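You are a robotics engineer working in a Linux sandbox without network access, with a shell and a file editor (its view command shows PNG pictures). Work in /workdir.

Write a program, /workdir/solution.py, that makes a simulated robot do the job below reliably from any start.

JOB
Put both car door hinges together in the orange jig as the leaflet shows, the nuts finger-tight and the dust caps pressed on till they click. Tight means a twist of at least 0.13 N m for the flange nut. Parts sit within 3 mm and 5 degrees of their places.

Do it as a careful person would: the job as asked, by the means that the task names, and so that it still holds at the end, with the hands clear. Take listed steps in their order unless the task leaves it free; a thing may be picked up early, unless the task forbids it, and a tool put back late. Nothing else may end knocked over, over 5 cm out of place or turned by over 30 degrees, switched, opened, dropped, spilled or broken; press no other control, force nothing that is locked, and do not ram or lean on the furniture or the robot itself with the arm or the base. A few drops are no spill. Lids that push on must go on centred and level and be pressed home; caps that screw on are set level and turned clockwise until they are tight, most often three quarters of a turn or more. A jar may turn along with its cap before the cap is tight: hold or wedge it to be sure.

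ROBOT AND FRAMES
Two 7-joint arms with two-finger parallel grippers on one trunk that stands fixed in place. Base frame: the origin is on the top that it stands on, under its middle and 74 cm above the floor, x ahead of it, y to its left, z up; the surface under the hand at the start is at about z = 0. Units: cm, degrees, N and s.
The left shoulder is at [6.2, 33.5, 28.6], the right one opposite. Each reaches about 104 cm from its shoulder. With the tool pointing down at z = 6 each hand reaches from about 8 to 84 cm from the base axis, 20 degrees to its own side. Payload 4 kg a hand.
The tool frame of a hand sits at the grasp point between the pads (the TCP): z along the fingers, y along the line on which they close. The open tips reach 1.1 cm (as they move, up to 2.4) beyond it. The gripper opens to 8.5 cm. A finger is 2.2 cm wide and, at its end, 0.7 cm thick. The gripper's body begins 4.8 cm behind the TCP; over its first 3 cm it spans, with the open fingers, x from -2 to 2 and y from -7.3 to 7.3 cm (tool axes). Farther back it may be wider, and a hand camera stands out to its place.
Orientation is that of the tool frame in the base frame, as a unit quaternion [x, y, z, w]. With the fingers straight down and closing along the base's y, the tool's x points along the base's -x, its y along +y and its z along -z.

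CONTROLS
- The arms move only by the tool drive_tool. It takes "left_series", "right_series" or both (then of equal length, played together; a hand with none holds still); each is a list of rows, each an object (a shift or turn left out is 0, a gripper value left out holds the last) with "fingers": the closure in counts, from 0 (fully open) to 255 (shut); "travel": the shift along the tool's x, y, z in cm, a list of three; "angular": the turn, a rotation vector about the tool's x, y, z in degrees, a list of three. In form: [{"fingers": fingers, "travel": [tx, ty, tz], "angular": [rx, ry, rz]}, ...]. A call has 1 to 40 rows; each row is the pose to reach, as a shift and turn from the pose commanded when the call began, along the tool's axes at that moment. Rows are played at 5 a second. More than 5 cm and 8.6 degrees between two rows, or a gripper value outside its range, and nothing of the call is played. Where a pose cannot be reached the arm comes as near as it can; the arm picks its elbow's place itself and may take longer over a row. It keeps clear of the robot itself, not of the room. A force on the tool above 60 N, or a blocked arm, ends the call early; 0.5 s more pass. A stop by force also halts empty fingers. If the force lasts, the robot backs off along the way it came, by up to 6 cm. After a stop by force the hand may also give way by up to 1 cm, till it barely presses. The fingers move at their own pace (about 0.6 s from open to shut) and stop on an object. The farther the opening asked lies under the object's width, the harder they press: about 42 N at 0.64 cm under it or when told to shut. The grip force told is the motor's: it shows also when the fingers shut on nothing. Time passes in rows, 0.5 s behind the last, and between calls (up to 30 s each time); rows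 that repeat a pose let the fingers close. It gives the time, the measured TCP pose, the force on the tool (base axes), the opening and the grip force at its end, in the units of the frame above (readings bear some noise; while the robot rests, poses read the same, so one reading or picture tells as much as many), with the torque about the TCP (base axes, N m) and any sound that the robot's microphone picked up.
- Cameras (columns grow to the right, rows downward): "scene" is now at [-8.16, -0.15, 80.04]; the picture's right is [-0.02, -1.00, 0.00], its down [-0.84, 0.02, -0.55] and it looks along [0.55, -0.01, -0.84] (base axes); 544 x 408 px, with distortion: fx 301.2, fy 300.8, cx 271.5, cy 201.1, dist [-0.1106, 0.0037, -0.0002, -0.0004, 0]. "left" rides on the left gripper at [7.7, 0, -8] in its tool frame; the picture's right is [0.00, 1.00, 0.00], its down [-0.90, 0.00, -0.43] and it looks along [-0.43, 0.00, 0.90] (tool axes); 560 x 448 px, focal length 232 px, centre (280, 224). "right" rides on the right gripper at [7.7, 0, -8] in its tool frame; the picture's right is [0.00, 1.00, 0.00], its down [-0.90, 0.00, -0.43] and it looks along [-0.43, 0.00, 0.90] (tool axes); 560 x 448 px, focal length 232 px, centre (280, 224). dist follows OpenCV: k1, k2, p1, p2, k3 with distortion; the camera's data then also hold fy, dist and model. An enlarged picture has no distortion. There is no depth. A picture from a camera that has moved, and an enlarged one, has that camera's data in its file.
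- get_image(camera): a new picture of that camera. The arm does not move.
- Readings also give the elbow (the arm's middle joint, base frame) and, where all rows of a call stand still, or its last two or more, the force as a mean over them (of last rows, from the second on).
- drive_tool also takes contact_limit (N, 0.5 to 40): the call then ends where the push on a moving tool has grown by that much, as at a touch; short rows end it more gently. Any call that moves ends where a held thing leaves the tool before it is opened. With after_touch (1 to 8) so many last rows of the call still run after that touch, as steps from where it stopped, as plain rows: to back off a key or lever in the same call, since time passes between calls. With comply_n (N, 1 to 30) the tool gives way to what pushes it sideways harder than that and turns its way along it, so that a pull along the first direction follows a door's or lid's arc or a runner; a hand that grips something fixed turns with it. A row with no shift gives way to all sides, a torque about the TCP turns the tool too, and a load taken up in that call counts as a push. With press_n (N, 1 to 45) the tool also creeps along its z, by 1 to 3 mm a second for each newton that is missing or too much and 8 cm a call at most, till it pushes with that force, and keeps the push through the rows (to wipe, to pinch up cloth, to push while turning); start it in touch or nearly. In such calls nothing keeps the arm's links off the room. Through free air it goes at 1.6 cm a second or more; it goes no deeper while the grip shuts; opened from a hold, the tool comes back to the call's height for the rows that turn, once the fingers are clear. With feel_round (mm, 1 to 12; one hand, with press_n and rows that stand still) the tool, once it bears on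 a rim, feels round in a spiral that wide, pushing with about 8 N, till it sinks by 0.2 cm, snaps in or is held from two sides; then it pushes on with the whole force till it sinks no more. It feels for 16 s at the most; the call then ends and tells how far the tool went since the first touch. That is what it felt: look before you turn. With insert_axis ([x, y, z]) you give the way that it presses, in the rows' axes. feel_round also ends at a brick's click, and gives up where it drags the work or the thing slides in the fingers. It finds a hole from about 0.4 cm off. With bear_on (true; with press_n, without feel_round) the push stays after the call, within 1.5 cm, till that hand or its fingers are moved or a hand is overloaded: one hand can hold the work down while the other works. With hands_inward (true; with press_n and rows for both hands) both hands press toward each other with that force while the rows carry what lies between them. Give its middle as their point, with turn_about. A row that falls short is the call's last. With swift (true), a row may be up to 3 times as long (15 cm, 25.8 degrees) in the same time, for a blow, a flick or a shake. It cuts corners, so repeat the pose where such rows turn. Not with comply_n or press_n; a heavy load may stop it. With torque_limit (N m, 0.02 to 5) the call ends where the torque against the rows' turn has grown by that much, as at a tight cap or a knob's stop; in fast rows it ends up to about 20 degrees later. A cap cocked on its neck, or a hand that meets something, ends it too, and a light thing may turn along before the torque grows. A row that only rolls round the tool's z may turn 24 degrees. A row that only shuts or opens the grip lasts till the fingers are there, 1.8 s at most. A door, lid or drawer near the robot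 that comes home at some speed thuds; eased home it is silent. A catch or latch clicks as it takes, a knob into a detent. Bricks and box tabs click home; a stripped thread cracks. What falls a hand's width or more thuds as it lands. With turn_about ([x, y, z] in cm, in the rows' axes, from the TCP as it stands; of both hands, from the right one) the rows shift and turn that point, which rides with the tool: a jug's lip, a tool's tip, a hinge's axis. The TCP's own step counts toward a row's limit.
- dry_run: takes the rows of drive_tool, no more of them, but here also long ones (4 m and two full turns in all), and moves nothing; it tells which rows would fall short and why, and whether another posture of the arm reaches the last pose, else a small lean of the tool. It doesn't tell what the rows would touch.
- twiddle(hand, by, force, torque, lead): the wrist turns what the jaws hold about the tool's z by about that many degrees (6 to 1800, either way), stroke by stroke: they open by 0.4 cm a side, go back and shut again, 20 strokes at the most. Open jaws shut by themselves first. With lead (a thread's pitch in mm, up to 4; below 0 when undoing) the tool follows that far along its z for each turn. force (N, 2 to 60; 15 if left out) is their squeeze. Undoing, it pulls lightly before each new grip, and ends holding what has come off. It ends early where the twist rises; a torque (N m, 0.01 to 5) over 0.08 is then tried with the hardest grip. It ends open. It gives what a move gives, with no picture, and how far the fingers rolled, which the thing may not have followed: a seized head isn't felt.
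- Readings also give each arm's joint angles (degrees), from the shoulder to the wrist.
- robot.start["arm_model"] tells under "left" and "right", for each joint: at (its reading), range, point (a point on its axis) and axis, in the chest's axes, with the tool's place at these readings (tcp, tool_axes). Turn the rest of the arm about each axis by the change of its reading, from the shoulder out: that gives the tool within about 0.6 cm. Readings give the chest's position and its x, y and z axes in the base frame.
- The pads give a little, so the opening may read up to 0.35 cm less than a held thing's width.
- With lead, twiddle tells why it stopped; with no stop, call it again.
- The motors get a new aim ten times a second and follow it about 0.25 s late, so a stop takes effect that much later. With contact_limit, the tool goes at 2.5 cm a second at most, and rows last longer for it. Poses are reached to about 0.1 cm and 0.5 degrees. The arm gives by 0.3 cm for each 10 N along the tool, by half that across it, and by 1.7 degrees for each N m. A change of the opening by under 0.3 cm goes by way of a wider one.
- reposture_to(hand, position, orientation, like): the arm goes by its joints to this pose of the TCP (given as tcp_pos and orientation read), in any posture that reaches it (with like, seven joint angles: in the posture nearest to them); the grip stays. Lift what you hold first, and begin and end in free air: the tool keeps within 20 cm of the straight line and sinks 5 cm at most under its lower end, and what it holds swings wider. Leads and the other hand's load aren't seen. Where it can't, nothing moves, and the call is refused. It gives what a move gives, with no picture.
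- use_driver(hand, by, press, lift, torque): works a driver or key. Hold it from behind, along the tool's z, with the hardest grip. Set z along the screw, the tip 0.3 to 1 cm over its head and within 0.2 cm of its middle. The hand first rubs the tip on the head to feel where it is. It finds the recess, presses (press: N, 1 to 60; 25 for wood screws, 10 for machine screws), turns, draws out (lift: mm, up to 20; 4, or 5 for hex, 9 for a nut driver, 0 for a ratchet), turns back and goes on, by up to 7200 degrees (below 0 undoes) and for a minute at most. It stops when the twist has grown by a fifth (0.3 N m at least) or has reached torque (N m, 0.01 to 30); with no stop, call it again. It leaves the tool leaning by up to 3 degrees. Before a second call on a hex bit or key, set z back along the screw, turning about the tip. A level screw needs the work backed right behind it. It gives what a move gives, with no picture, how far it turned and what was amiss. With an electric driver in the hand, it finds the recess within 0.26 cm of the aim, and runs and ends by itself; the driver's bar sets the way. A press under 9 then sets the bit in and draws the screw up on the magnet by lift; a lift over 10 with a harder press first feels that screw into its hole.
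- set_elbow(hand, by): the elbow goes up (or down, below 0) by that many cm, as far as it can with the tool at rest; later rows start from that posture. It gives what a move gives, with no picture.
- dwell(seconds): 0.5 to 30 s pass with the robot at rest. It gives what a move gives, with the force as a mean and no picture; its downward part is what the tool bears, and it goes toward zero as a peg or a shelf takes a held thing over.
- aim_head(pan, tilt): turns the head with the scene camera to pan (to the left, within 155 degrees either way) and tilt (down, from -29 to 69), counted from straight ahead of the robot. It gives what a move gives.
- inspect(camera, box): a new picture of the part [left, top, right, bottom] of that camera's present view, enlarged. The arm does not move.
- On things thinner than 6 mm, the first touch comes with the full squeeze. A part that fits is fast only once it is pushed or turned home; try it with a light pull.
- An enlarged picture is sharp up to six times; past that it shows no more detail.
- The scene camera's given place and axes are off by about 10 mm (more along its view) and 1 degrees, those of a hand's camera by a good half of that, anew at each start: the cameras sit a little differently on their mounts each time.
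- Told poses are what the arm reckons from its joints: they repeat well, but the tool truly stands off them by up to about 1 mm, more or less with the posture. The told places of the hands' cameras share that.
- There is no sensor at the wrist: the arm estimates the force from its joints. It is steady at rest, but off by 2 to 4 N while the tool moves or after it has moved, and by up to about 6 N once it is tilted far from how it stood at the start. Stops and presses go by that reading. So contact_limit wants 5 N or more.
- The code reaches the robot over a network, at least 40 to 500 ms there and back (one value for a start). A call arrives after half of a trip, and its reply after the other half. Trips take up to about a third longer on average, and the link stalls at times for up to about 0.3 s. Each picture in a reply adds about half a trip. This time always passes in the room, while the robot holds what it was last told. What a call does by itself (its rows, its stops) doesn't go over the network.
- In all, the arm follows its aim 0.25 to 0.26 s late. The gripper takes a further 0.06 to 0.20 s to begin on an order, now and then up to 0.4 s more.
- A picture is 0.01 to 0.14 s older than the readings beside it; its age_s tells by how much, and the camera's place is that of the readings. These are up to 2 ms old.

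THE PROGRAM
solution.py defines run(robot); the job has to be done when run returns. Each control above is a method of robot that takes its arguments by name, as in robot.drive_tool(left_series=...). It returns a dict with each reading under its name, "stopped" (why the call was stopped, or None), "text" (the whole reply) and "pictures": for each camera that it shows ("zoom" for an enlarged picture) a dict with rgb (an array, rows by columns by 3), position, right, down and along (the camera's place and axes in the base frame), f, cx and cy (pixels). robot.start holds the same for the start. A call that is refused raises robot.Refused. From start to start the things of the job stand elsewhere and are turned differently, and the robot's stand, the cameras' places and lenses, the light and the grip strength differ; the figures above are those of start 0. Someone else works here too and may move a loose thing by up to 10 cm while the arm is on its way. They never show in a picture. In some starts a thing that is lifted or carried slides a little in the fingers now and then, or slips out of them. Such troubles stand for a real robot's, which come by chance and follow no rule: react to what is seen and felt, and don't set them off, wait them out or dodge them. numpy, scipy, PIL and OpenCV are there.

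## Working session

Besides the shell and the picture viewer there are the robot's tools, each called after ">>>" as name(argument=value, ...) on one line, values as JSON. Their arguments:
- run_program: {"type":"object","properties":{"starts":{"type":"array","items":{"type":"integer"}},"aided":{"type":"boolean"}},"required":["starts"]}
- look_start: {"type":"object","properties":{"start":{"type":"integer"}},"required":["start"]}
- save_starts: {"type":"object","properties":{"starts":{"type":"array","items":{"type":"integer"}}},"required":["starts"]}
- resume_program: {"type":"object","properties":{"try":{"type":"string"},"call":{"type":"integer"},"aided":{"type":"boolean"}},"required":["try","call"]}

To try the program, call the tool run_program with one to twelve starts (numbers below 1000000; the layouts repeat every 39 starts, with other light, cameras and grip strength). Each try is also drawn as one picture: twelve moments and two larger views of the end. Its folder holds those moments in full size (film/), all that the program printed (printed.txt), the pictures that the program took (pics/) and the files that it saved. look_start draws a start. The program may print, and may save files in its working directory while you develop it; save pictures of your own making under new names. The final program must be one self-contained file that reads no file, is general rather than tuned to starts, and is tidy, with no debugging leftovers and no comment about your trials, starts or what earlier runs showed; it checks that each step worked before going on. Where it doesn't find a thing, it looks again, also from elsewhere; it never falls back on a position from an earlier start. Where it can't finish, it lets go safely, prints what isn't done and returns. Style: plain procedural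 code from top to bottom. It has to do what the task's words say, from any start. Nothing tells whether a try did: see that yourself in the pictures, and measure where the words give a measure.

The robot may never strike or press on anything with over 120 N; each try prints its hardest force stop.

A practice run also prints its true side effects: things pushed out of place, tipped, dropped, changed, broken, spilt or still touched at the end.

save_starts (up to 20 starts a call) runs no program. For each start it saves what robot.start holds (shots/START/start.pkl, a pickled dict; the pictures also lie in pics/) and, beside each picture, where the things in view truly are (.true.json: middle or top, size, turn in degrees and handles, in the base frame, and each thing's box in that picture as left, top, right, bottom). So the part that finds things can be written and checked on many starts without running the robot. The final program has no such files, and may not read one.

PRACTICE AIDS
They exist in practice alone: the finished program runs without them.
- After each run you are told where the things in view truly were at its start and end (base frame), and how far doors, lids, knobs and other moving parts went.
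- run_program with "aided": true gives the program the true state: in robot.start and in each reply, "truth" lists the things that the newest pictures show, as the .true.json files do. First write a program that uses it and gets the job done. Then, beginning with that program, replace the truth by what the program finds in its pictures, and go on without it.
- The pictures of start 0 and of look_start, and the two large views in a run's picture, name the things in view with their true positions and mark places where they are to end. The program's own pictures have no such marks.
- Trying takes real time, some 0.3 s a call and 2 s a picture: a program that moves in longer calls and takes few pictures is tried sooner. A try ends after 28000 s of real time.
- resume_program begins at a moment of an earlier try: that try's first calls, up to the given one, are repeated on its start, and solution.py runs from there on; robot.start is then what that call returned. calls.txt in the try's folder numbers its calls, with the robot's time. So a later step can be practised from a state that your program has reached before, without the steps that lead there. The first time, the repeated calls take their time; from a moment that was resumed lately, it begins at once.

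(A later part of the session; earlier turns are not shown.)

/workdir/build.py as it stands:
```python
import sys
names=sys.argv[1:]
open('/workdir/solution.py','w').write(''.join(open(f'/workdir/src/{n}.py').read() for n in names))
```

```bash
cd /workdir && wc -l src/*.py && ls runs | tail -20 && cat mk.sh lg.sh
```

```text
   131 src/a_base.py
    77 src/b_forms.py
   177 src/c_vision.py
    51 src/d_find.py
   340 src/e_arm.py
    86 src/f_setup.py
   314 src/g_scan.py
   202 src/h_plan.py
   395 src/i_do.py
    38 src/x_collect.py
    74 src/x_dev.py
    31 src/x_exp.py
    29 src/x_track.py
  1945 total
022_start156
022_start173
023_start156
023_start173
024_start192
024_start195
024_start204
024_start212
025_start235
025_start244
025_start246
025_start248
025_start256
025_start261
025_start262
025_start263
025_start264
025_start267
025_start268
025_start271
#!/bin/bash
cd /workdir && python3 build.py a_base b_forms c_vision d_find e_arm f_setup g_scan h_plan i_do "$@" && python3 -c "import ast;ast.parse(open('/workdir/solution.py').read())" && wc -l solution.py
#!/bin/bash
grep -n "INSTALL\|>>\|plan \|held \|fitted\|lower ->\|STOP\|dry" runs/$1*/log.txt | sed 's/J \[[^]]*\]//' | cut -c1-${2:-170}
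```

```bash
cd /workdir && cat src/a_base.py src/e_arm.py
```

```text
from functools import lru_cache

import cv2
import numpy as np
from scipy import ndimage
from scipy.optimize import least_squares
from scipy.spatial import ConvexHull
from scipy.spatial.transform import Rotation


# ---------------------------------------------------------------- poses (4 x 4 matrices; cm and degrees)

def shift(x=0.0, y=0.0, z=0.0):
    pose = np.eye(4)
    pose[:3, 3] = x, y, z
    return pose


def turn(x=0.0, y=0.0, z=0.0):
    pose = np.eye(4)
    pose[:3, :3] = cv2.Rodrigues(np.radians([float(x), float(y), float(z)]))[0]
    return pose


def nudge(six):
    return shift(*six[:3]) @ turn(*six[3:])


def inv(pose):
    back = np.eye(4)
    back[:3, :3] = pose[:3, :3].T
    back[:3, 3] = -pose[:3, :3].T @ pose[:3, 3]
    return back


def carry(pose, points):
    return np.asarray(points, float) @ pose[:3, :3].T + pose[:3, 3]


def rotvec(pose):
    return Rotation.from_matrix(pose[:3, :3]).as_rotvec(degrees=True)


def heading(pose):
    return np.degrees(np.arctan2(pose[1, 0], pose[0, 0]))


def lean(pose):
    return np.degrees(np.arccos(np.clip(pose[2, 2], -1, 1)))


def wrap(angle, period=360.0):
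    return (angle + period / 2) % period - period / 2


def norm(vector):
    return np.linalg.norm(vector, axis=-1)


# ---------------------------------------------------------------- shapes: convex solids and lines on them

def solid(points):
    """A convex solid as its face planes and its edges (two ends and the two face normals)."""
    points = np.asarray(points, float)
    hull = ConvexHull(points)
    edges = []
    for i, others in enumerate(hull.neighbors):
        for j in others[others > i]:
            if hull.equations[i, :3] @ hull.equations[j, :3] < 0.9999:
                a, b = np.intersect1d(hull.simplices[i], hull.simplices[j])
                edges.append([points[a], points[b], hull.equations[i, :3], hull.equations[j, :3]])
    return np.unique(hull.equations.round(4), axis=0), np.array(edges)


def line_loop(points, normal):
    """A closed line on a surface that faces along normal: a marking or the rim of a hole."""
    points = np.asarray(points, float)
    return None, np.array([[a, b, normal, normal] for a, b in zip(points, np.roll(points, -1, axis=0))], float)


def circle(radius, x=0.0, y=0.0, sides=24):
    angles = np.arange(sides) * 2 * np.pi / sides
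    return [(x + radius * np.cos(a), y + radius * np.sin(a)) for a in angles]


def ring(radius, z, x=0.0, y=0.0, up=1):
    return line_loop([(u, v, z) for u, v in circle(radius, x, y)], (0, 0, up))


def prism(outline, z0, z1):
    return solid([(x, y, z) for x, y in outline for z in (z0, z1)])


def box(x0, x1, y0, y1, z0, z1):
    return prism([(x0, y0), (x1, y0), (x1, y1), (x0, y1)], z0, z1)


def lathe(*profile, x=0.0, y=0.0):
    return solid([(u, v, z) for radius, z in profile for u, v in circle(radius, x, y)])


def shape(pieces, step=0.15):
    """Joins pieces into a shape with points sampled along all of its edges."""
    rows = []
    for planes, edges in pieces:
        for a, b, n1, n2 in edges:
            count = max(1, int(round(norm(b - a) / step)))
            crisp = planes is None or n1 @ n2 < 0.8
            rows += [[*(a + (b - a) * (k + 0.5) / count), *((b - a) / norm(b - a)), *n1, *n2, crisp] for k in range(count)]
    rows = np.array(rows)
    corners = [np.unique(edges[:, :2].reshape(-1, 3), axis=0) for planes, edges in pieces if planes is not None]
    return dict(points=rows[:, :3], along=rows[:, 3:6], n1=rows[:, 6:9], n2=rows[:, 9:12], crisp=rows[:, 12] > 0, step=step,
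                solids=[planes for planes, _ in pieces if planes is not None], corners=corners, hull=np.concatenate(corners),
                balls=np.array([[*points.mean(0), norm(points - points.mean(0)).max()] for points in corners]))


def hidden(form, points, eye, swell=-0.02):
    """Tells which of the points the shape hides from the eye, all in the shape's frame."""
    blocked = np.zeros(len(points), bool)
    sights, centres = points - eye, form['balls'][:, :3] - eye
    along = np.clip(sights @ centres.T / norm(sights)[:, None], 0, norm(sights)[:, None])
    passed = norm(centres) ** 2 - 2 * along * (sights @ centres.T) / norm(sights)[:, None] + along ** 2
    for k in np.flatnonzero((passed < (form['balls'][:, 3] + 2 * abs(swell)) ** 2).any(0)):
        planes = form['solids'][k]
        depth = swell - planes[:, :3] @ points.T - planes[:, 3:]
        rate = -planes[:, :3] @ sights.T
        at = depth / np.where(np.abs(rate) < 1e-9, 1e-9, rate)
        enter = np.where(rate <= -1e-9, at, 0).max(0)
        leave = np.where(rate > -1e-9, at, 1).min(0)
        blocked |= np.maximum(enter, 0) < np.minimum(leave, 1)
    return blocked


# ---------------------------------------------------------------- what the arms can reach, and how clear they stay

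HANDS = dict(left=1, right=-1)
UPPER_ARM, FOREARM, WRIST = 42.1, 31.45, 30.95
DOWN = turn(x=180)
CAMERA = np.array([7.7, 0, -8])
BERTH = dict(leaflet=1.2, post=0.6, base=1.0, wall=7.0)


def shoulder(hand):
    return np.array([6.0, 33.0 * HANDS[hand], 28.6])


def posture(hand, poses):
    """The seven joint angles that reach each tool pose with the elbow up, all counted the same way round."""
    out = poses[:, :3, 3] - WRIST * poses[:, :3, 2] - shoulder(hand)
    azimuth = np.arctan2(out[:, 1], out[:, 0])
    bend = np.arccos(np.clip((norm(out) ** 2 - UPPER_ARM ** 2 - FOREARM ** 2) / (2 * UPPER_ARM * FOREARM), -1, 1))
    pitch = np.arctan2(norm(out[:, :2]), out[:, 2]) - np.arctan2(FOREARM * np.sin(bend), UPPER_ARM + FOREARM * np.cos(bend))
    rest = Rotation.from_euler('ZY', np.c_[azimuth, pitch + bend]).inv().as_matrix() @ (poses[:, :3, :3] * [-1, -1, 1])
    return np.degrees(np.c_[azimuth, pitch, 0 * bend, bend, np.arctan2(rest[:, 1, 2], rest[:, 0, 2]),
                            np.arccos(np.clip(rest[:, 2, 2], -1, 1)), np.arctan2(rest[:, 2, 1], -rest[:, 2, 0])])


def spare(hand, poses):
    """How many degrees each joint has left at each pose, up to limits somewhat short of its ends."""
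    angles = posture(hand, poses)
    return np.minimum(angles - [-125, -45, -1, 18, -120, 12, -162], [125, 110, 1, 141, 120, 111, 162] - angles)


def strain(hand, poses):
    """How near the joints come to their limits at each pose: 0 when at ease, infinite when out of reach."""
    left = spare(hand, poses)
    return np.where(left.min(1) < 0, np.inf, (np.maximum(0, 1 - left / [50, 20, 0.1, 12, 60, 15, 60]) ** 2).sum(1))


def columns(things):
    """Each solid of the things together with the space beneath it, as its bounds and its planes."""
    found = []
    for thing in things:
        if thing.get('built') is not thing['pose']:
            berth, thing['built'], thing['columns'] = BERTH.get(thing['kind'], 0), thing['pose'], []
            for corners in FORMS[thing['kind']]['corners']:
                corners = carry(thing['pose'], corners)
                corners = np.r_[corners, corners * [1, 1, 0] - [0, 0, 50]]
                planes = np.unique(ConvexHull(corners).equations.round(4), axis=0) - [0, 0, 0, berth]
                thing['columns'].append((corners.min(0) - berth, corners.max(0) + berth, planes))
        found += thing['columns']
    return found


@lru_cache(None)
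def hand_balls(gap):
    """The gripper and the wrist as balls (x, y, z, radius) in the tool frame."""
    housing, body, *fingers = gripper(gap)
    tips = shape(fingers[0:2] + fingers[3:5], 0.35)['points']
    rest = shape([housing, body, fingers[2], fingers[5]], 1.2)['points']
    return np.r_[np.c_[tips, np.zeros(len(tips))], np.c_[rest, np.full(len(rest), 0.2)], [(0, 0, z, 4.8) for z in range(-17, -34, -4)]]


def load(job):
    """The hand with the part of a job in it, or with none, as balls."""
    if job is None:
        return hand_balls(8.5)
    points = carry(job['hold'], FORMS[job['part']['kind']]['points'][::5])
    return np.r_[hand_balls(job['gap']), np.c_[points, np.zeros(len(points))]]


def gaps(points, radii, things, most):
    """How far each row of balls stays from the things and the table (at most this much)."""
    count, radii, points = len(points), np.tile(radii, len(points)), points.reshape(-1, 3)
    least = np.minimum(points[:, 2] - radii, most)
    lows, highs = points.T - radii - most, points.T + radii + most
    span = lows.min(1), highs.max(1)
    for low, high, planes in columns(things):
        if (low < span[1]).all() and (high > span[0]).all():
            near = np.flatnonzero((lows[2] < high[2]) & (lows[0] < high[0]) & (highs[0] > low[0]) & (lows[1] < high[1]) & (highs[1] > low[1]))
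            least[near] = np.minimum(least[near], (points[near] @ planes[:, :3].T + planes[:, 3]).max(1) - radii[near])
    return least.reshape(count, -1).min(1)


def clearance(poses, balls, things, most):
    """For each tool pose, how far the balls that ride with it stay from the things and the table."""
    return gaps(balls[:, :3] @ poses[:, :3, :3].transpose(0, 2, 1) + poses[:, None, :3, 3], balls[:, 3], things, most)


def room(hand, poses, balls, things, most=1.0):
    """The clearance, with the forearm taken into account."""
    azimuth, pitch = np.radians(posture(hand, poses)[:, :2]).T
    elbow = shoulder(hand) + UPPER_ARM * np.c_[np.sin(pitch) * np.cos(azimuth), np.sin(pitch) * np.sin(azimuth), np.cos(pitch)]
    forearm = np.linspace(poses[:, :3, 3] - WRIST * poses[:, :3, 2], elbow, 7, axis=1)
    return np.minimum(clearance(poses, balls, things, most), gaps(forearm, np.full(7, 6.0), things, most))


def polar(hand, pose):
    """A tool pose as the arm sees it: the wrist's azimuth and distance, the TCP's height, the tool's tilt (two) and roll."""
    out = pose[:3, 3] - WRIST * pose[:3, 2] - shoulder(hand)
    azimuth = np.degrees(np.arctan2(out[1], out[0]))
    seen = turn(z=-azimuth) @ pose
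    tilt = np.array([seen[1, 2], -seen[0, 2]]) * (180 - lean(seen)) / (norm(seen[:2, 2]) + 1e-9)
    return np.array([azimuth, norm(out[:2]), pose[2, 3], *tilt, heading(DOWN @ turn(*-tilt) @ seen)])


def from_polar(hand, six):
    pose = shift(*shoulder(hand)) @ turn(z=six[0]) @ shift(six[1]) @ turn(*six[3:5]) @ DOWN @ turn(z=six[5]) @ shift(z=WRIST)
    pose[2, 3] = six[2]
    return pose


def effort(hand, start, goal):
    """About how many seconds the way between two tool poses takes."""
    change = polar(hand, goal) - polar(hand, start)
    return max(norm(goal[:3, 3] - start[:3, 3]) / 20, norm([change[0] - change[5], *change[3:5]]) / 40)


def route(hand, start, goal, balls, things):
    """The lowest clear way within reach from one tool pose up, across and down to another, or None.

    Where need be, the arm draws in or reaches out while it goes up and down."""
    ends = np.array([polar(hand, start), polar(hand, goal)])
    count = 2 * int(5.5 * effort(hand, start, goal)) + 3
    least = min(-3, spare(hand, np.array([start, goal]))[:, [3, 5]].min() - 1)
    for out in (0, -8, 6, -18):
        for height in (0, 9, 11, 13, 16, 20, 25, 31, 37):
            vias = [six + (0, out, height - six[2], 0, 0, 0) if six[2] < height else six for six in ends]
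            across = np.array([from_polar(hand, six) for six in np.linspace(*vias, count)])
            legs = np.array([from_polar(hand, six) for six in np.linspace(ends, vias, 8).reshape(-1, 6)])
            if spare(hand, across)[:, [3, 5]].min() > least and room(hand, across, balls, things, 1.3).min() > 1.2 \
                    and (out == 0 or room(hand, legs, balls, things).min() > 0.1):
                return [*across[::2], goal]
    return None


# ---------------------------------------------------------------- moving

def command(cell, control, **arguments):
    """Calls a control of the robot, keeps its readings and listens for a click."""
    cell['told'] = getattr(cell['robot'], control)(**arguments)
    cell['clicked'] |= 'heard: snap' in cell['told']['text']
    return cell['told']


def reading(cell, hand, name):
    return cell['told'][f'{hand}_{name}']


def tool(cell, hand):
    pose = shift(*reading(cell, hand, 'tcp_pos'))
    pose[:3, :3] = Rotation.from_quat(reading(cell, hand, 'orientation')).as_matrix()
    return pose


def counts(gap):
    return int(round(np.interp(gap, [0, 0.76, 1.12, 1.8, 3.2, 4.52, 5.84, 7.24, 8.5], [255, 230, 220, 200, 160, 120, 80, 40, 0])))


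def row(base, pose):
    change = inv(base) @ pose
    return dict(travel=change[:3, 3].round(4).tolist(), angular=rotvec(change).round(3).tolist())


def steps_along(start, poses, step, swing):
    """Poses from start through the given ones, no more than step cm and swing degrees apart."""
    steps = []
    for pose in poses:
        move, spin = pose[:3, 3] - start[:3, 3], rotvec(inv(start) @ pose)
        count = int(np.ceil(max(norm(move) / step, norm(spin) / swing) - 0.02))
        steps += [shift(*move * k / count) @ start @ turn(*spin * k / count) for k in range(1, count + 1)]
        start = pose
    return steps


def glide(cell, hand, poses, step=4.7, swing=8.2, gap=None, rest=2, **options):
    """Moves the tool through the poses and tells why it stopped early, or None.

    Rows count from the place last commanded, round which the readings scatter; that place is kept as the hand's aim."""
    base = tool(cell, hand)
    if norm(cell['aim'][hand] - base[:3, 3]) < 0.17:
        base[:3, 3] = 0.6 * cell['aim'][hand] + 0.4 * base[:3, 3]
    steps = steps_along(base, poses, step, swing) + [poses[-1]] * rest
    fingers = {} if gap is None else dict(fingers=counts(gap))
    while steps:
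        rows = [row(base, pose) | fingers for pose in steps[:40]]
        rows = rows[:next((k for k, one in enumerate(rows) if norm(one['angular']) > 170), 40)]
        if command(cell, 'drive_tool', **{hand + '_series': rows}, **options)['stopped']:
            cell['aim'][hand] = tool(cell, hand)[:3, 3]
            return cell['told']['stopped']
        base, steps = steps[len(rows) - 1], steps[len(rows):]
        cell['aim'][hand] = base[:3, 3]
    return None


def move(cell, hand, poses, **options):
    """Like glide, but the tool has to get there."""
    stop = glide(cell, hand, poses, **options)
    miss = inv(poses[-1]) @ tool(cell, hand)
    if stop or norm(miss[:3, 3]) > 1.0 or norm(rotvec(miss)) > 3:
        raise RuntimeError(stop or f'the {hand} arm fell short')


def grip(cell, hand, gap):
    command(cell, 'drive_tool', **{hand + '_series': [dict(fingers=counts(gap))]})
    return reading(cell, hand, 'finger_gap')


def in_reach(cell, hand, poses):
    """Asks the robot whether the arm, from its present posture, follows these poses."""
    rows, last = [], np.zeros(3)
    for k in np.unique(np.linspace(0, len(poses) - 1, 38).round().astype(int)):
        rows.append(row(tool(cell, hand), poses[k]))
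        spin = np.array(rows[-1]['angular'])
        last = min(spin, spin * (1 - 360 / (norm(spin) + 1e-9)), key=lambda way: norm(way - last))
        rows[-1]['angular'] = last.tolist()
    try:
        return 'fall short' not in cell['robot'].dry_run(**{hand + '_series': rows})['text']
    except cell['robot'].Refused:
        return False


def parked(hand):
    return from_polar(hand, [-7 * HANDS[hand], 30, 62, 0, -45, 0])


def park(cell, hand):
    """Puts an arm high up on its own side, with the elbow up and the joints mid-range."""
    like = posture(hand, parked(hand)[None])[0] * np.where(np.arange(7) % 2, 1, HANDS[hand]) * [-1, 1, 1, 1, 1, 1, 1]
    way = route(hand, tool(cell, hand), parked(hand), load(cell['held']), cell['things']) if 'jig' in cell else None
    if way and in_reach(cell, hand, way):
        glide(cell, hand, way, rest=0)
    elif tool(cell, hand)[2, 3] < 42:
        glide(cell, hand, [shift(z=42 - tool(cell, hand)[2, 3]) @ tool(cell, hand)], rest=0)
    if np.abs(reading(cell, hand, 'joint angles') - like).max() > 30 and tool(cell, hand)[2, 3] > 33:
        try:
            command(cell, 'reposture_to', hand=hand, position=parked(hand)[:3, 3].tolist(), like=like.tolist(),
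                    orientation=Rotation.from_matrix(parked(hand)[:3, :3]).as_quat().tolist())
        except cell['robot'].Refused:
            glide(cell, hand, [parked(hand)], rest=0)
    if cell['working'] == hand:
        cell['working'] = None


def take_turn(cell, hand):
    """One arm works at a time; the other is parked."""
    if cell['working'] not in (hand, None):
        park(cell, cell['working'])
    cell['working'] = hand


def travel(cell, hand, goal, **options):
    """Takes a hand by a clear way to a tool pose; where there is none from its present posture, by way of its parking place."""
    take_turn(cell, hand)
    for last in (False, True):
        way = route(hand, tool(cell, hand), goal, load(cell['held']), cell['things'])
        if way and in_reach(cell, hand, way):
            return move(cell, hand, way, rest=3, **options)
        if last:
            raise RuntimeError(f'the {hand} arm has no clear way')
        park(cell, hand)
        cell['working'] = hand


def rise(cell, hand, height, **options):
    return glide(cell, hand, [shift(z=height) @ tool(cell, hand)], **options)


def lower(cell, hand, pose, limit=8):
    """Goes down to a tool pose, slowly at the end, unless it touches something; tells how far above the pose it ends."""
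    near = [shift(z=1.2) @ pose] if tool(cell, hand)[2, 3] > pose[2, 3] + 1.5 else []
    steps = steps_along(tool(cell, hand), near, 0.5, 3)
    glide(cell, hand, steps + steps_along((steps or [tool(cell, hand)])[-1], [pose], 0.2, 3), contact_limit=limit)
    return tool(cell, hand)[2, 3] - pose[2, 3]


# ---------------------------------------------------------------- looking

def link(start, end, radius):
    """A stout rod between two points."""
    side = np.linalg.svd([np.subtract(end, start)])[2][1:]
    return solid([point + np.array(offset) @ side for point in (start, end) for offset in circle(radius, sides=8)])


def robot_covers(cell):
    """The robot's own parts as they stand, for telling what they hide in a picture."""
    covers = [(FORMS[thing['kind']], thing['pose'], 0.8) for thing in cell['things'] if thing['kind'] in ('post', 'base')]
    for hand in HANDS:
        pose, elbow = tool(cell, hand), np.array(reading(cell, hand, 'elbow'), float)
        wrist, palm = carry(pose, [(0, 0, -WRIST), (0, 0, -15)])
        covers += [(shape(gripper(reading(cell, hand, 'finger_gap'))[1:], 9), pose, 0.12),
                   (shape([link(shoulder(hand), elbow, 6.5), link(elbow, wrist, 6), link(wrist, palm, 5)], 99), np.eye(4), 0)]
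    return covers


def snap(cell, hand, point, span):
    """A view from the hand's camera, enlarged to about span cm round the point."""
    camera = tool(cell, hand) @ cell['mount'][hand] @ cell['trim'][hand]
    local = carry(inv(camera), point)
    half = np.array([1, 0.8]) * np.clip(116 * span / local[2], 50, 280)
    middle = np.clip([280, 224] + 232 * local[:2] / local[2], half, [560, 448] - half)
    corners = np.r_[np.ceil(middle - half), np.floor(middle + half)].astype(int).tolist()
    view = view_of(cell['robot'].inspect(camera=hand, box=corners)['pictures']['zoom'])
    return view | dict(hand=hand, told=view['pose'], pose=view['pose'] @ cell['trim'][hand], covers=robot_covers(cell))


def aim_at(cell, point, distance, hands, like=None, shun=()):
    """Brings the camera of one of the hands to that distance over the point; tells which hand, or None.

    like is a tool pose that the hand should be near; shun are camera places that have been tried already."""
    sight = carry(turn(y=-12), (0, 0, 1))
    tilts = [np.eye(4)] + [turn(*carry(turn(z=way), (tilt, 0, 0))) for tilt in (15, 30, 45) for way in range(0, 360, 45)]
    first = 0 if like is None else heading(like)
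    poses = np.array([tilt @ turn(z=first + roll) @ DOWN for tilt in tilts for roll in range(0, 360, 30)])
    eyes = point - distance * poses[:, :3, :3] @ sight
    poses[:, :3, 3] = eyes - poses[:, :3, :3] @ CAMERA
    slant = np.degrees(np.arccos((eyes[:, 2] - point[2]) / distance))
    options = []
    for hand in hands:
        costs = 3 * strain(hand, poses) + (slant / 16) ** 2 + 8 * (1 + poses[:, 2, 2]) + 2 * (hand != cell['working'])
        for eye in shun:
            costs += 12 * np.maximum(0, 1 - norm(eyes - eye) / (0.55 * distance))
        options += [(costs[k] + 0.5 * effort(hand, tool(cell, hand) if like is None else like, poses[k]), hand, k)
                    for k in np.flatnonzero(np.isfinite(costs))]
    tall = [thing for thing in cell['things'] if thing['kind'] in BERTH]
    tries = 0
    for _, hand, k in sorted(options):
        if any(hidden(FORMS[thing['kind']], carry(inv(thing['pose']), [point]), carry(inv(thing['pose']), eyes[k]), 1.0)[0] for thing in tall) \
                or room(hand, poses[k:k + 1], hand_balls(8.5), cell['things'], 2)[0] < 1.5:
            continue
        take_turn(cell, hand)
        way = route(hand, tool(cell, hand), poses[k], hand_balls(8.5), cell['things'])
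        if way and in_reach(cell, hand, way):
            move(cell, hand, way, gap=8.5, rest=3)
            return hand
        tries += 1
        if tries == 3:
            park(cell, hand)
        if tries == 8:
            break
    return None
```

```bash
cd /workdir && cat src/i_do.py
```

```text
# ---------------------------------------------------------------- picking up and setting down

def look_again(cell, hand, part):
    """Looks at the surroundings of a part and then closely at it; gives it as it lies now, and whether that is still here."""
    point = middle(part['kind'], part['pose'])
    for span in (60, 18):
        scan(cell, snap(cell, hand, point, span))
    near = [(norm(middle(thing['kind'], thing['pose']) - point), k, thing) for k, thing in enumerate(loose(cell, part['kind']))]
    if near and min(near)[0] < 15 and min(near)[2] is not part:
        return min(near)[2], min(near)[0] < 2
    cell['things'] = without(cell['things'], part)
    cell['lost'][part['kind']] = point
    raise RuntimeError(f"the {part['kind']} is not where it was")


def pick_up(cell, part, goal=None):
    """Grasps a part after a close look at it, so that it can go to its goal or else to a better place on the table.

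    Where a neighbour keeps the fingers from it, that one is grasped instead, to be set aside."""
    up = goal[2, :3] if goal is not None else np.array([0, 0, -1 if part['kind'] == 'bush' and lean(part['pose']) > 90 else 1])
    fresh = False
    for _ in range(10):
        job = (goal is not None and plan_fit(cell, part, goal)) or plan_hop(cell, part, up)
        if job is None:
            point = middle(part['kind'], part['pose'])
            hand = None if fresh else aim_at(cell, point, 20, cell['hands'])
            if hand is None:
                near = [(norm(middle(other['kind'], other['pose']) - point), k, other)
                        for k, other in enumerate(without(loose(cell), part)) if other['kind'] != 'board']
                if goal is None or not near or min(near)[0] > 9:
                    raise RuntimeError(f"there is no way to grasp the {part['kind']}")
                return pick_up(cell, min(near)[2])
        else:
            hand, hover = job['hand'], shift(z=HOVER) @ job['grasp']
            cell['failed'].append((hand, job['grasp']))
            onward = route(hand, shift(z=4) @ job['grasp'], shift(z=5) @ job['place'], load(job), without(cell['things'], part))
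            if not onward or not route(hand, parked(hand), hover, load(None), cell['things']):
                continue
            change = inv(tool(cell, hand)) @ hover
            if fresh and norm(change[:3, 3]) < 3 and lean(change) < 22 and norm(rotvec(change)) < 50:
                if in_reach(cell, hand, [hover, job['grasp'], *onward, job['place']]):
                    break
                continue
            travel(cell, hand, hover, gap=8.5)
            cell['failed'].pop()
        part, fresh = look_again(cell, hand, part)
    else:
        raise RuntimeError(f"no grasp of the {part['kind']} held up to a second look")
    move(cell, hand, [hover, shift(z=4.5) @ job['grasp']], gap=job['gap'], rest=3)
    if lower(cell, hand, job['grasp']) > 0.2:
        raise RuntimeError(f"the fingers met something above the {part['kind']}")
    gap = grip(cell, hand, 0)
    if not job['width'] - 0.5 < gap < job['width'] + 0.2 or gap < 0.3:
        grip(cell, hand, job['gap'])
        raise RuntimeError(f"the fingers closed to {gap} cm on the {part['kind']}")
    cell['failed'].pop()
    cell['things'], cell['held'] = without(cell['things'], part), job
    job['shut'], job['first hold'] = gap, job['hold']
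    move(cell, hand, [shift(z=4) @ tool(cell, hand)], step=2, rest=0)
    return job


def still_held(cell):
    job = cell['held']
    return job is not None and reading(cell, job['hand'], 'finger_gap') > max(0.25, 0.6 * job['shut'])


def check_held(cell):
    if not still_held(cell):
        raise RuntimeError(f"the {cell['held']['part']['kind']} has left the fingers")


def let_go(cell):
    """Opens the fingers a little and lifts the hand clear."""
    job, cell['held'] = cell['held'], None
    grip(cell, job['hand'], job['gap'])
    rise(cell, job['hand'], 4, step=2, rest=0)


def set_down(cell, place):
    """Sets the held part on the table at this pose of the tool, and notes how it should come to rest."""
    job = cell['held']
    travel(cell, job['hand'], shift(z=5) @ place)
    if lower(cell, job['hand'], place, 6) > 1.2:
        cell['unexplained'].append(place[:3, 3] * [1, 1, 0])
        raise RuntimeError('something is in the way on the table')
    check_held(cell)
    kind, pose, job['on table'] = job['part']['kind'], place @ job['hold'], True
    if kind in ROUND:
        job['gap'] = 3.6
    let_go(cell)
    if kind == 'bush' or (kind in ROUND and abs(pose[2, 2]) > 0.4):
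        pose = shift(*middle(kind, pose)) @ turn(x=180 * (pose[2, 2] < 0.4))
    cell['things'].append(dict(kind=kind, pose=shift(z=-carry(pose, FORMS[kind]['hull'])[:, 2].min()) @ pose))


def recover(cell):
    """Leaves the working hand empty and in free air; a part that it still holds goes back on the table."""
    hand, job = cell['working'], cell['held']
    if hand is None:
        return
    spot = carry(tool(cell, hand), (0, 0, 2)) * [1, 1, 0]
    if tool(cell, hand)[2, 3] < 13:
        rise(cell, hand, min(6, 13 - tool(cell, hand)[2, 3]), step=1.5)
    for _ in range(3):
        if still_held(cell):
            kind, pose = job['part']['kind'], job['part']['pose']
            goals = resting_places(cell, hand, kind, [shift(*-pose[:3, 3]) @ pose], pose[2, :3])
            place = best_place(cell, job, goals, cell['things'])[1]
            try:
                set_down(cell, shift(z=0.1) @ job['grasp'] if place is None else place)
            except RuntimeError:
                spot = carry(tool(cell, hand), (0, 0, 2)) * [1, 1, 0]
                rise(cell, hand, 5, step=1.5)
    if cell['held']:
        cell['lost'][job['part']['kind']], cell['held'] = spot, None
        grip(cell, hand, job['gap'])


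# ---------------------------------------------------------------- seeing the parts in the fingers and on the hinges

def sight_held(cell, view):
    """Measures how the part sits in the fingers. They centre it, so what it seems to lie to one side corrects the camera."""
    job = cell['held']
    hand, form = job['hand'], FORMS[job['part']['kind']]
    pinch = tool(cell, hand) @ shift(z=fingertip(job['width']) - 0.5)
    start = inv(pinch) @ tool(cell, hand) @ job['first hold']
    fingers = shape(gripper(reading(cell, hand, 'finger_gap') + 0.1)[1:], 9)
    fits = []
    for slide in (0.02, 0.22, 0.45, 0.7):
        for tilts in ((0,), (-16, -11, -6, 6, 11, 16)):
            first = inv(pinch) @ hunt(view, form, [pinch @ shift(z=slide) @ turn(y=tilt) @ start for tilt in tilts], 0.5, 0.025)[0][1]
            seen = view | dict(covers=[(fingers, tool(cell, hand) @ shift(y=(first @ inv(start))[1, 3]), 0.08)])
            six = settle(lambda six: [(seen, form, pinch @ nudge(six) @ first, ())], (0.05, 0.05, 0.01, 0.2, 0.5, 0.5), (0.04, 0.03, 0.02))
            moved = nudge(six) @ first @ inv(start)
            share = support(seen, form, pinch @ moved @ start)[0]
            fits.append((share - 0.35 * slide - 0.3 * abs(moved[0, 3]) - 0.012 * lean(moved), len(fits), share, moved))
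    _, _, share, moved = max(fits)
    if share > 0.33 and abs(moved[1, 3]) < 0.35:
        job['hold'] = inv(tool(cell, hand)) @ pinch @ shift(y=-moved[1, 3]) @ moved @ start
        cell['trim'][hand] = cell['trim'][hand] @ shift(-moved[1, 3])
        view['pose'] = view['pose'] @ shift(-moved[1, 3])


def sight_pin(cell, view, side, blind):
    """Measures where the pin of a hinge stands, though this (shape, pose, margin) may hide some of it; its parts go along."""
    if not fitted(cell, side):
        return
    body = fitted(cell, side)[0]
    others = screens(without(cell['things'], body), body['pose'][:3, 3]) + [blind]
    poses = [refit([view], FORMS['body'], shift(x, y) @ body['pose'], (0.1, 0.1, 0, 0, 0, 1), (0.08, 0.04, 0.03), others)
             for x in (0, -0.15, 0.15) for y in (0, -0.15, 0.15)]
    pose = max(poses, key=lambda pose: support(view, FORMS['body'], pose, others)[0])
    finer = refit([view], FORMS['tip'], pose, (0.08, 0.08, 0, 0, 0, 0), (0.06, 0.03, 0.02), others)
    share, count = support(view, FORMS['tip'], finer, others)
    pose = finer if share > 0.5 and count > 35 else pose
    for thing in fitted(cell, side)[1:]:
        thing['pose'] = shift(*pose[:3, 3] - body['pose'][:3, 3]) @ thing['pose']
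    body['pose'] = pose


def sight_fitted(cell, view, kind, goal):
    """The pose of a part that sits at its goal on a hinge or is stuck above it, or None if the view shows none there."""
    form, centre = FORMS[kind], middle(kind, goal)
    others = screens(cell['things'], centre)
    seated = [goal @ turn(z=spin) for spin in (range(0, 60, 10) if kind == 'nut' else (0,))]
    tilts = [np.eye(4)] + [turn(*carry(turn(z=way), (tilt, 0, 0))) for tilt in (10, 22) for way in range(0, 360, 45)]
    highest = 1.7 if kind == 'body' else 7.0 - carry(goal, form['hull'])[:, 2].min()
    stuck = [shift(*centre + (0, 0, height)) @ tilt @ shift(*-centre) @ pose
             for height in np.arange(0.3, highest, 0.35) for tilt in tilts for pose in seated[::2]]
    best = 0.52 if kind == 'cap' else 0.38, None
    for poses, reach, handicap in ((seated, 0.3, 0), (stuck, 0.5, 0.12)):
        for _, pose in hunt(view, form, poses, reach, 0.03)[:4] if best[0] < 0.6 else []:
            pose = refit([view], form, pose, (0.08, 0.08, 0.06, 1, 1, 2), (0.08, 0.04, 0.03), others)
            if colour_odds(cell, view, kind, pose):
                best = max(best, (support(view, form, pose, others)[0] - handicap, pose), key=lambda pair: pair[0])
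    return best[1]


# ---------------------------------------------------------------- fitting parts

def aligned(cell, goal):
    """The tool pose that puts the held part at its goal; a round part keeps its heading."""
    job = cell['held']
    now = tool(cell, job['hand'])
    part = now @ job['hold']
    spin = rotvec(goal @ inv(part))
    if job['part']['kind'] in ROUND:
        spin = np.degrees(np.cross(part[:3, 2], goal[:3, 2]))
    spin[:2] *= norm(spin[:2]) > 2
    return shift(*goal[:3, 3]) @ turn(*spin) @ shift(*-part[:3, 3]) @ now


def feel(cell, hand, target, slack):
    """Feels round for the way in with the held part, and tells whether the tool then gets down to the target."""
    command(cell, 'drive_tool', **{hand + '_series': [{}] * 3}, press_n=9, feel_round=4)
    above = tool(cell, hand)[2, 3] - target[2, 3]
    return above <= slack or lower(cell, hand, shift(z=-0.15 - above) @ tool(cell, hand)) - 0.15 <= slack


def probe(cell, hand, target, slack):
    """Like feel, but lifts the part from place to place, since rubbing would cock a cap."""
    for aside in ((-0.12, 0), (0.12, 0), (0, -0.12), (0, 0.12)):
        place = target @ shift(*aside)
        move(cell, hand, [shift(z=0.9) @ place], step=0.5)
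        if lower(cell, hand, shift(z=-0.15) @ place) - 0.15 <= slack:
            return True
    return False


def insert(cell, side, place):
    """Lines the held part up by sight over its place on a hinge, and lowers it there, feeling for the way in if need be.

    A nut goes as far as the start of the thread, a cap as far as its catch."""
    job = cell['held']
    hand, kind = job['hand'], job['part']['kind']
    start = shift(z=dict(nut=0.8, cap=0.28).get(kind, 0)) @ place
    height = (5.8 if kind == 'body' else 9.0) - carry(place, FORMS[kind]['hull'])[:, 2].min()
    hover = shift(z=height - 0.25 * (place[2, 2] < 0)) @ job['place']
    for attempt in range(3):
        travel(cell, hand, hover)
        check_held(cell)
        view = snap(cell, hand, middle(kind, tool(cell, hand) @ job['hold']) - (0, 0, 2), 9 if kind in ROUND else 14)
        sight_held(cell, view)
        sight_pin(cell, view, side, (FORMS[kind], tool(cell, hand) @ job['hold'], 0.1))
        target = aligned(cell, seat(cell, side, start))
        for drop in (0.6, 1.2):
            move(cell, hand, [shift(z=hover[2, 3] - drop - target[2, 3]) @ target], rest=0)
        slack = dict(nut=0.2, cap=0.1 + 0.08 * attempt).get(kind, 0.45)
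        found = lower(cell, hand, shift(z=-0.15) @ target) - 0.15 <= slack
        check_held(cell)
        found = found or (probe if kind == 'cap' else feel)(cell, hand, target, slack)
        check_held(cell)
        if found:
            return
        rise(cell, hand, hover[2, 3] - tool(cell, hand)[2, 3], step=1.5)
    raise RuntimeError(f'the {kind} does not go in')


def tighten(cell, hand):
    """Turns the nut between the fingers clockwise, and tells whether it has become tight."""
    for _ in range(4):
        stop = command(cell, 'twiddle', hand=hand, by=1800, force=15, torque=0.2, lead=PITCH)['stopped']
        if stop:
            return 'twist' in stop
    return False


def unscrew(cell, hand):
    """Turns the nut between the fingers back until it has come off."""
    for _ in range(4):
        command(cell, 'twiddle', hand=hand, by=-1800, force=30, lead=-PITCH)
        if reading(cell, hand, 'finger_gap') < 2.15:
            return
    let_go(cell)
    raise RuntimeError('the nut does not come off')


def press(cell, hand, force):
    command(cell, 'drive_tool', **{hand + '_series': [{}] * 10}, press_n=force)


def fit(cell, side, place):
    """Puts the held part on a hinge, tightens a nut, presses a cap home, and lets go."""
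    job = cell['held']
    cell['clicked'], cell['lost'][job['part']['kind']] = False, seat(cell, side, place)[:3, 3]
    insert(cell, side, place)
    if job['part']['kind'] == 'nut':
        job['tight'] = tighten(cell, job['hand'])
    if job['part']['kind'] == 'cap':
        press(cell, job['hand'], 18)
    let_go(cell)


def take_hold(cell, job, pose):
    """Grasps the part of a job once more, where it sits on the hinge below the hand."""
    hand, kind = job['hand'], job['part']['kind']
    grasp = shift(*middle(kind, pose) - middle(kind, job['place'] @ job['hold'])) @ job['place']
    move(cell, hand, [shift(z=4.5) @ grasp], gap=job['gap'] + 0.3, rest=4)
    if lower(cell, hand, grasp) > 0.4:
        raise RuntimeError(f'the fingers met something above the {kind}')
    if grip(cell, hand, 0) < 0.6 * job['shut']:
        grip(cell, hand, job['gap'])
        raise RuntimeError(f'the fingers missed the {kind}')
    cell['held'] = job


def press_cap(cell, job, pose):
    """Presses on the top of a cap with the shut fingertips."""
    touch = job['place'].copy()
    touch[:3, 3] = carry(pose, (0, 0, 1.65)) + (0, 0, fingertip(0))
    move(cell, job['hand'], [shift(z=2.5) @ touch], gap=0, rest=4)
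    lower(cell, job['hand'], touch)
    press(cell, job['hand'], 30)
    rise(cell, job['hand'], 4, step=2)


def confirm(cell, job, side, place):
    """Looks at the hinge that a part was brought to, and tells whether that is home and fast.

    A nut that is still loose is turned on, a cap pressed on, and a part that is stuck goes back to the table."""
    hand, kind = job['hand'], job['part']['kind']
    for attempt in range(4):
        travel(cell, hand, shift(z=HOVER) @ job['place'], gap=8.5)
        view = snap(cell, hand, middle(kind, seat(cell, side, place)), 14)
        sight_pin(cell, view, side, (FORMS[kind], seat(cell, side, place), 0.1))
        goal = seat(cell, side, place)
        pose = goal if kind == 'cap' and cell['clicked'] else sight_fitted(cell, view, kind, goal)
        if pose is None:
            return False
        off, fast = inv(goal) @ pose, dict(nut=job.get('tight'), cap=cell['clicked']).get(kind, True)
        if fast and norm(off[:3, 3]) < 0.35 and lean(off) < 5:
            cell['things'].append(dict(kind=kind, pose=goal @ shift(*off[:2, 3]) @ turn(z=heading(off)), side=side))
            return True
        if kind == 'cap' and attempt == 0:
            press_cap(cell, job, pose)
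            continue
        take_hold(cell, job, pose)
        if kind == 'nut' and not fast and lean(off) < 8 and attempt < 2:
            job['tight'] = tighten(cell, hand)
            let_go(cell)
            continue
        if kind == 'nut':
            unscrew(cell, hand)
        recover(cell)
        return False
    raise RuntimeError(f'the {kind} does not get home')


# ---------------------------------------------------------------- the job

def in_the_way(cell):
    """A loose part that lies where the hinges will stand, or where they would keep the fingers from it."""
    ghosts = [dict(kind=kinds[side > 0], pose=seat(cell, side, place)) for _, kinds, place in STEPS for side in (-1, 1)]
    for part in loose(cell):
        if part['kind'] != 'board' and (np.abs(carry(inv(cell['jig']['pose']), middle(part['kind'], part['pose']))[:2] - (0, 2.9)) < (14, 7)).all():
            hull = carry(part['pose'], FORMS[part['kind']]['hull'])
            touches = any((hull @ planes[:, :3].T + planes[:, 3]).max(1).min() < 0.2 for _, _, planes in columns(ghosts))
            if (touches and hull[:, 2].max() > 2.1) or not plan(cell, part, (part['pose'][None], np.zeros(1)), ghosts=ghosts):
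                return part
    return None


def fetch(cell, kind, goal, tidy):
    """Gets a part of this kind into a hand in a grasp that suits its goal, by way of the table where it needs another one.

    With tidy, parts that are in the way of the hinges are set aside first."""
    for _ in range(10):
        if missing(cell, kind):
            search(cell, [kind], cell['lost'].get(kind, goal[:3, 3]), 12 if kind in cell['lost'] else 45)
        if not loose(cell, kind):
            raise RuntimeError(f'no {kind} was found')
        part = min(loose(cell, kind), key=lambda part: norm(part['pose'][:3, 3] - goal[:3, 3]) - 100 * part['pose'][2, 2] * goal[2, 2])
        blocking = in_the_way(cell) if tidy else None
        job = pick_up(cell, part, goal) if blocking is None or blocking is part else pick_up(cell, blocking)
        if 'direct' in job:
            return job
        set_down(cell, job['place'])
    raise RuntimeError(f'the {kind} does not come to stand the right way up')


def install(cell, kind, side, place):
    """Gets a part of this kind home on one hinge, trying anew after a mishap."""
    job = None
    for attempt in range(12):
        try:
            if job and 'on table' not in job and confirm(cell, job, side, place):
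                return
            job = None
            job = fetch(cell, kind, seat(cell, side, place), attempt % 4 < 2)
            fit(cell, side, place)
        except (RuntimeError, cell['robot'].Refused) as mishap:
            print(f'Trying anew: {mishap}.')
            recover(cell)
    raise RuntimeError(f'the {kind} could not be fitted')


def run(robot):
    cell = new_cell(robot)
    left_to_do = [(name, kind, side, place) for name, kinds, place in STEPS for side, kind in zip((-1, 1), kinds)]
    try:
        for view in set_up(cell):
            scan(cell, view)
        search(cell, STOCK, cell['jig']['pose'][:3, 3], 45)
        while left_to_do:
            install(cell, *left_to_do[0][1:])
            left_to_do.pop(0)
        print('Both hinges are together.')
    except (RuntimeError, robot.Refused) as mishap:
        print(f'Stopped: {mishap}. Not done:', ', '.join(f"{'left' if side < 0 else 'right'} {name}" for name, _, side, _ in left_to_do))
        recover(cell)
    if cell['working']:
        park(cell, cell['working'])
```

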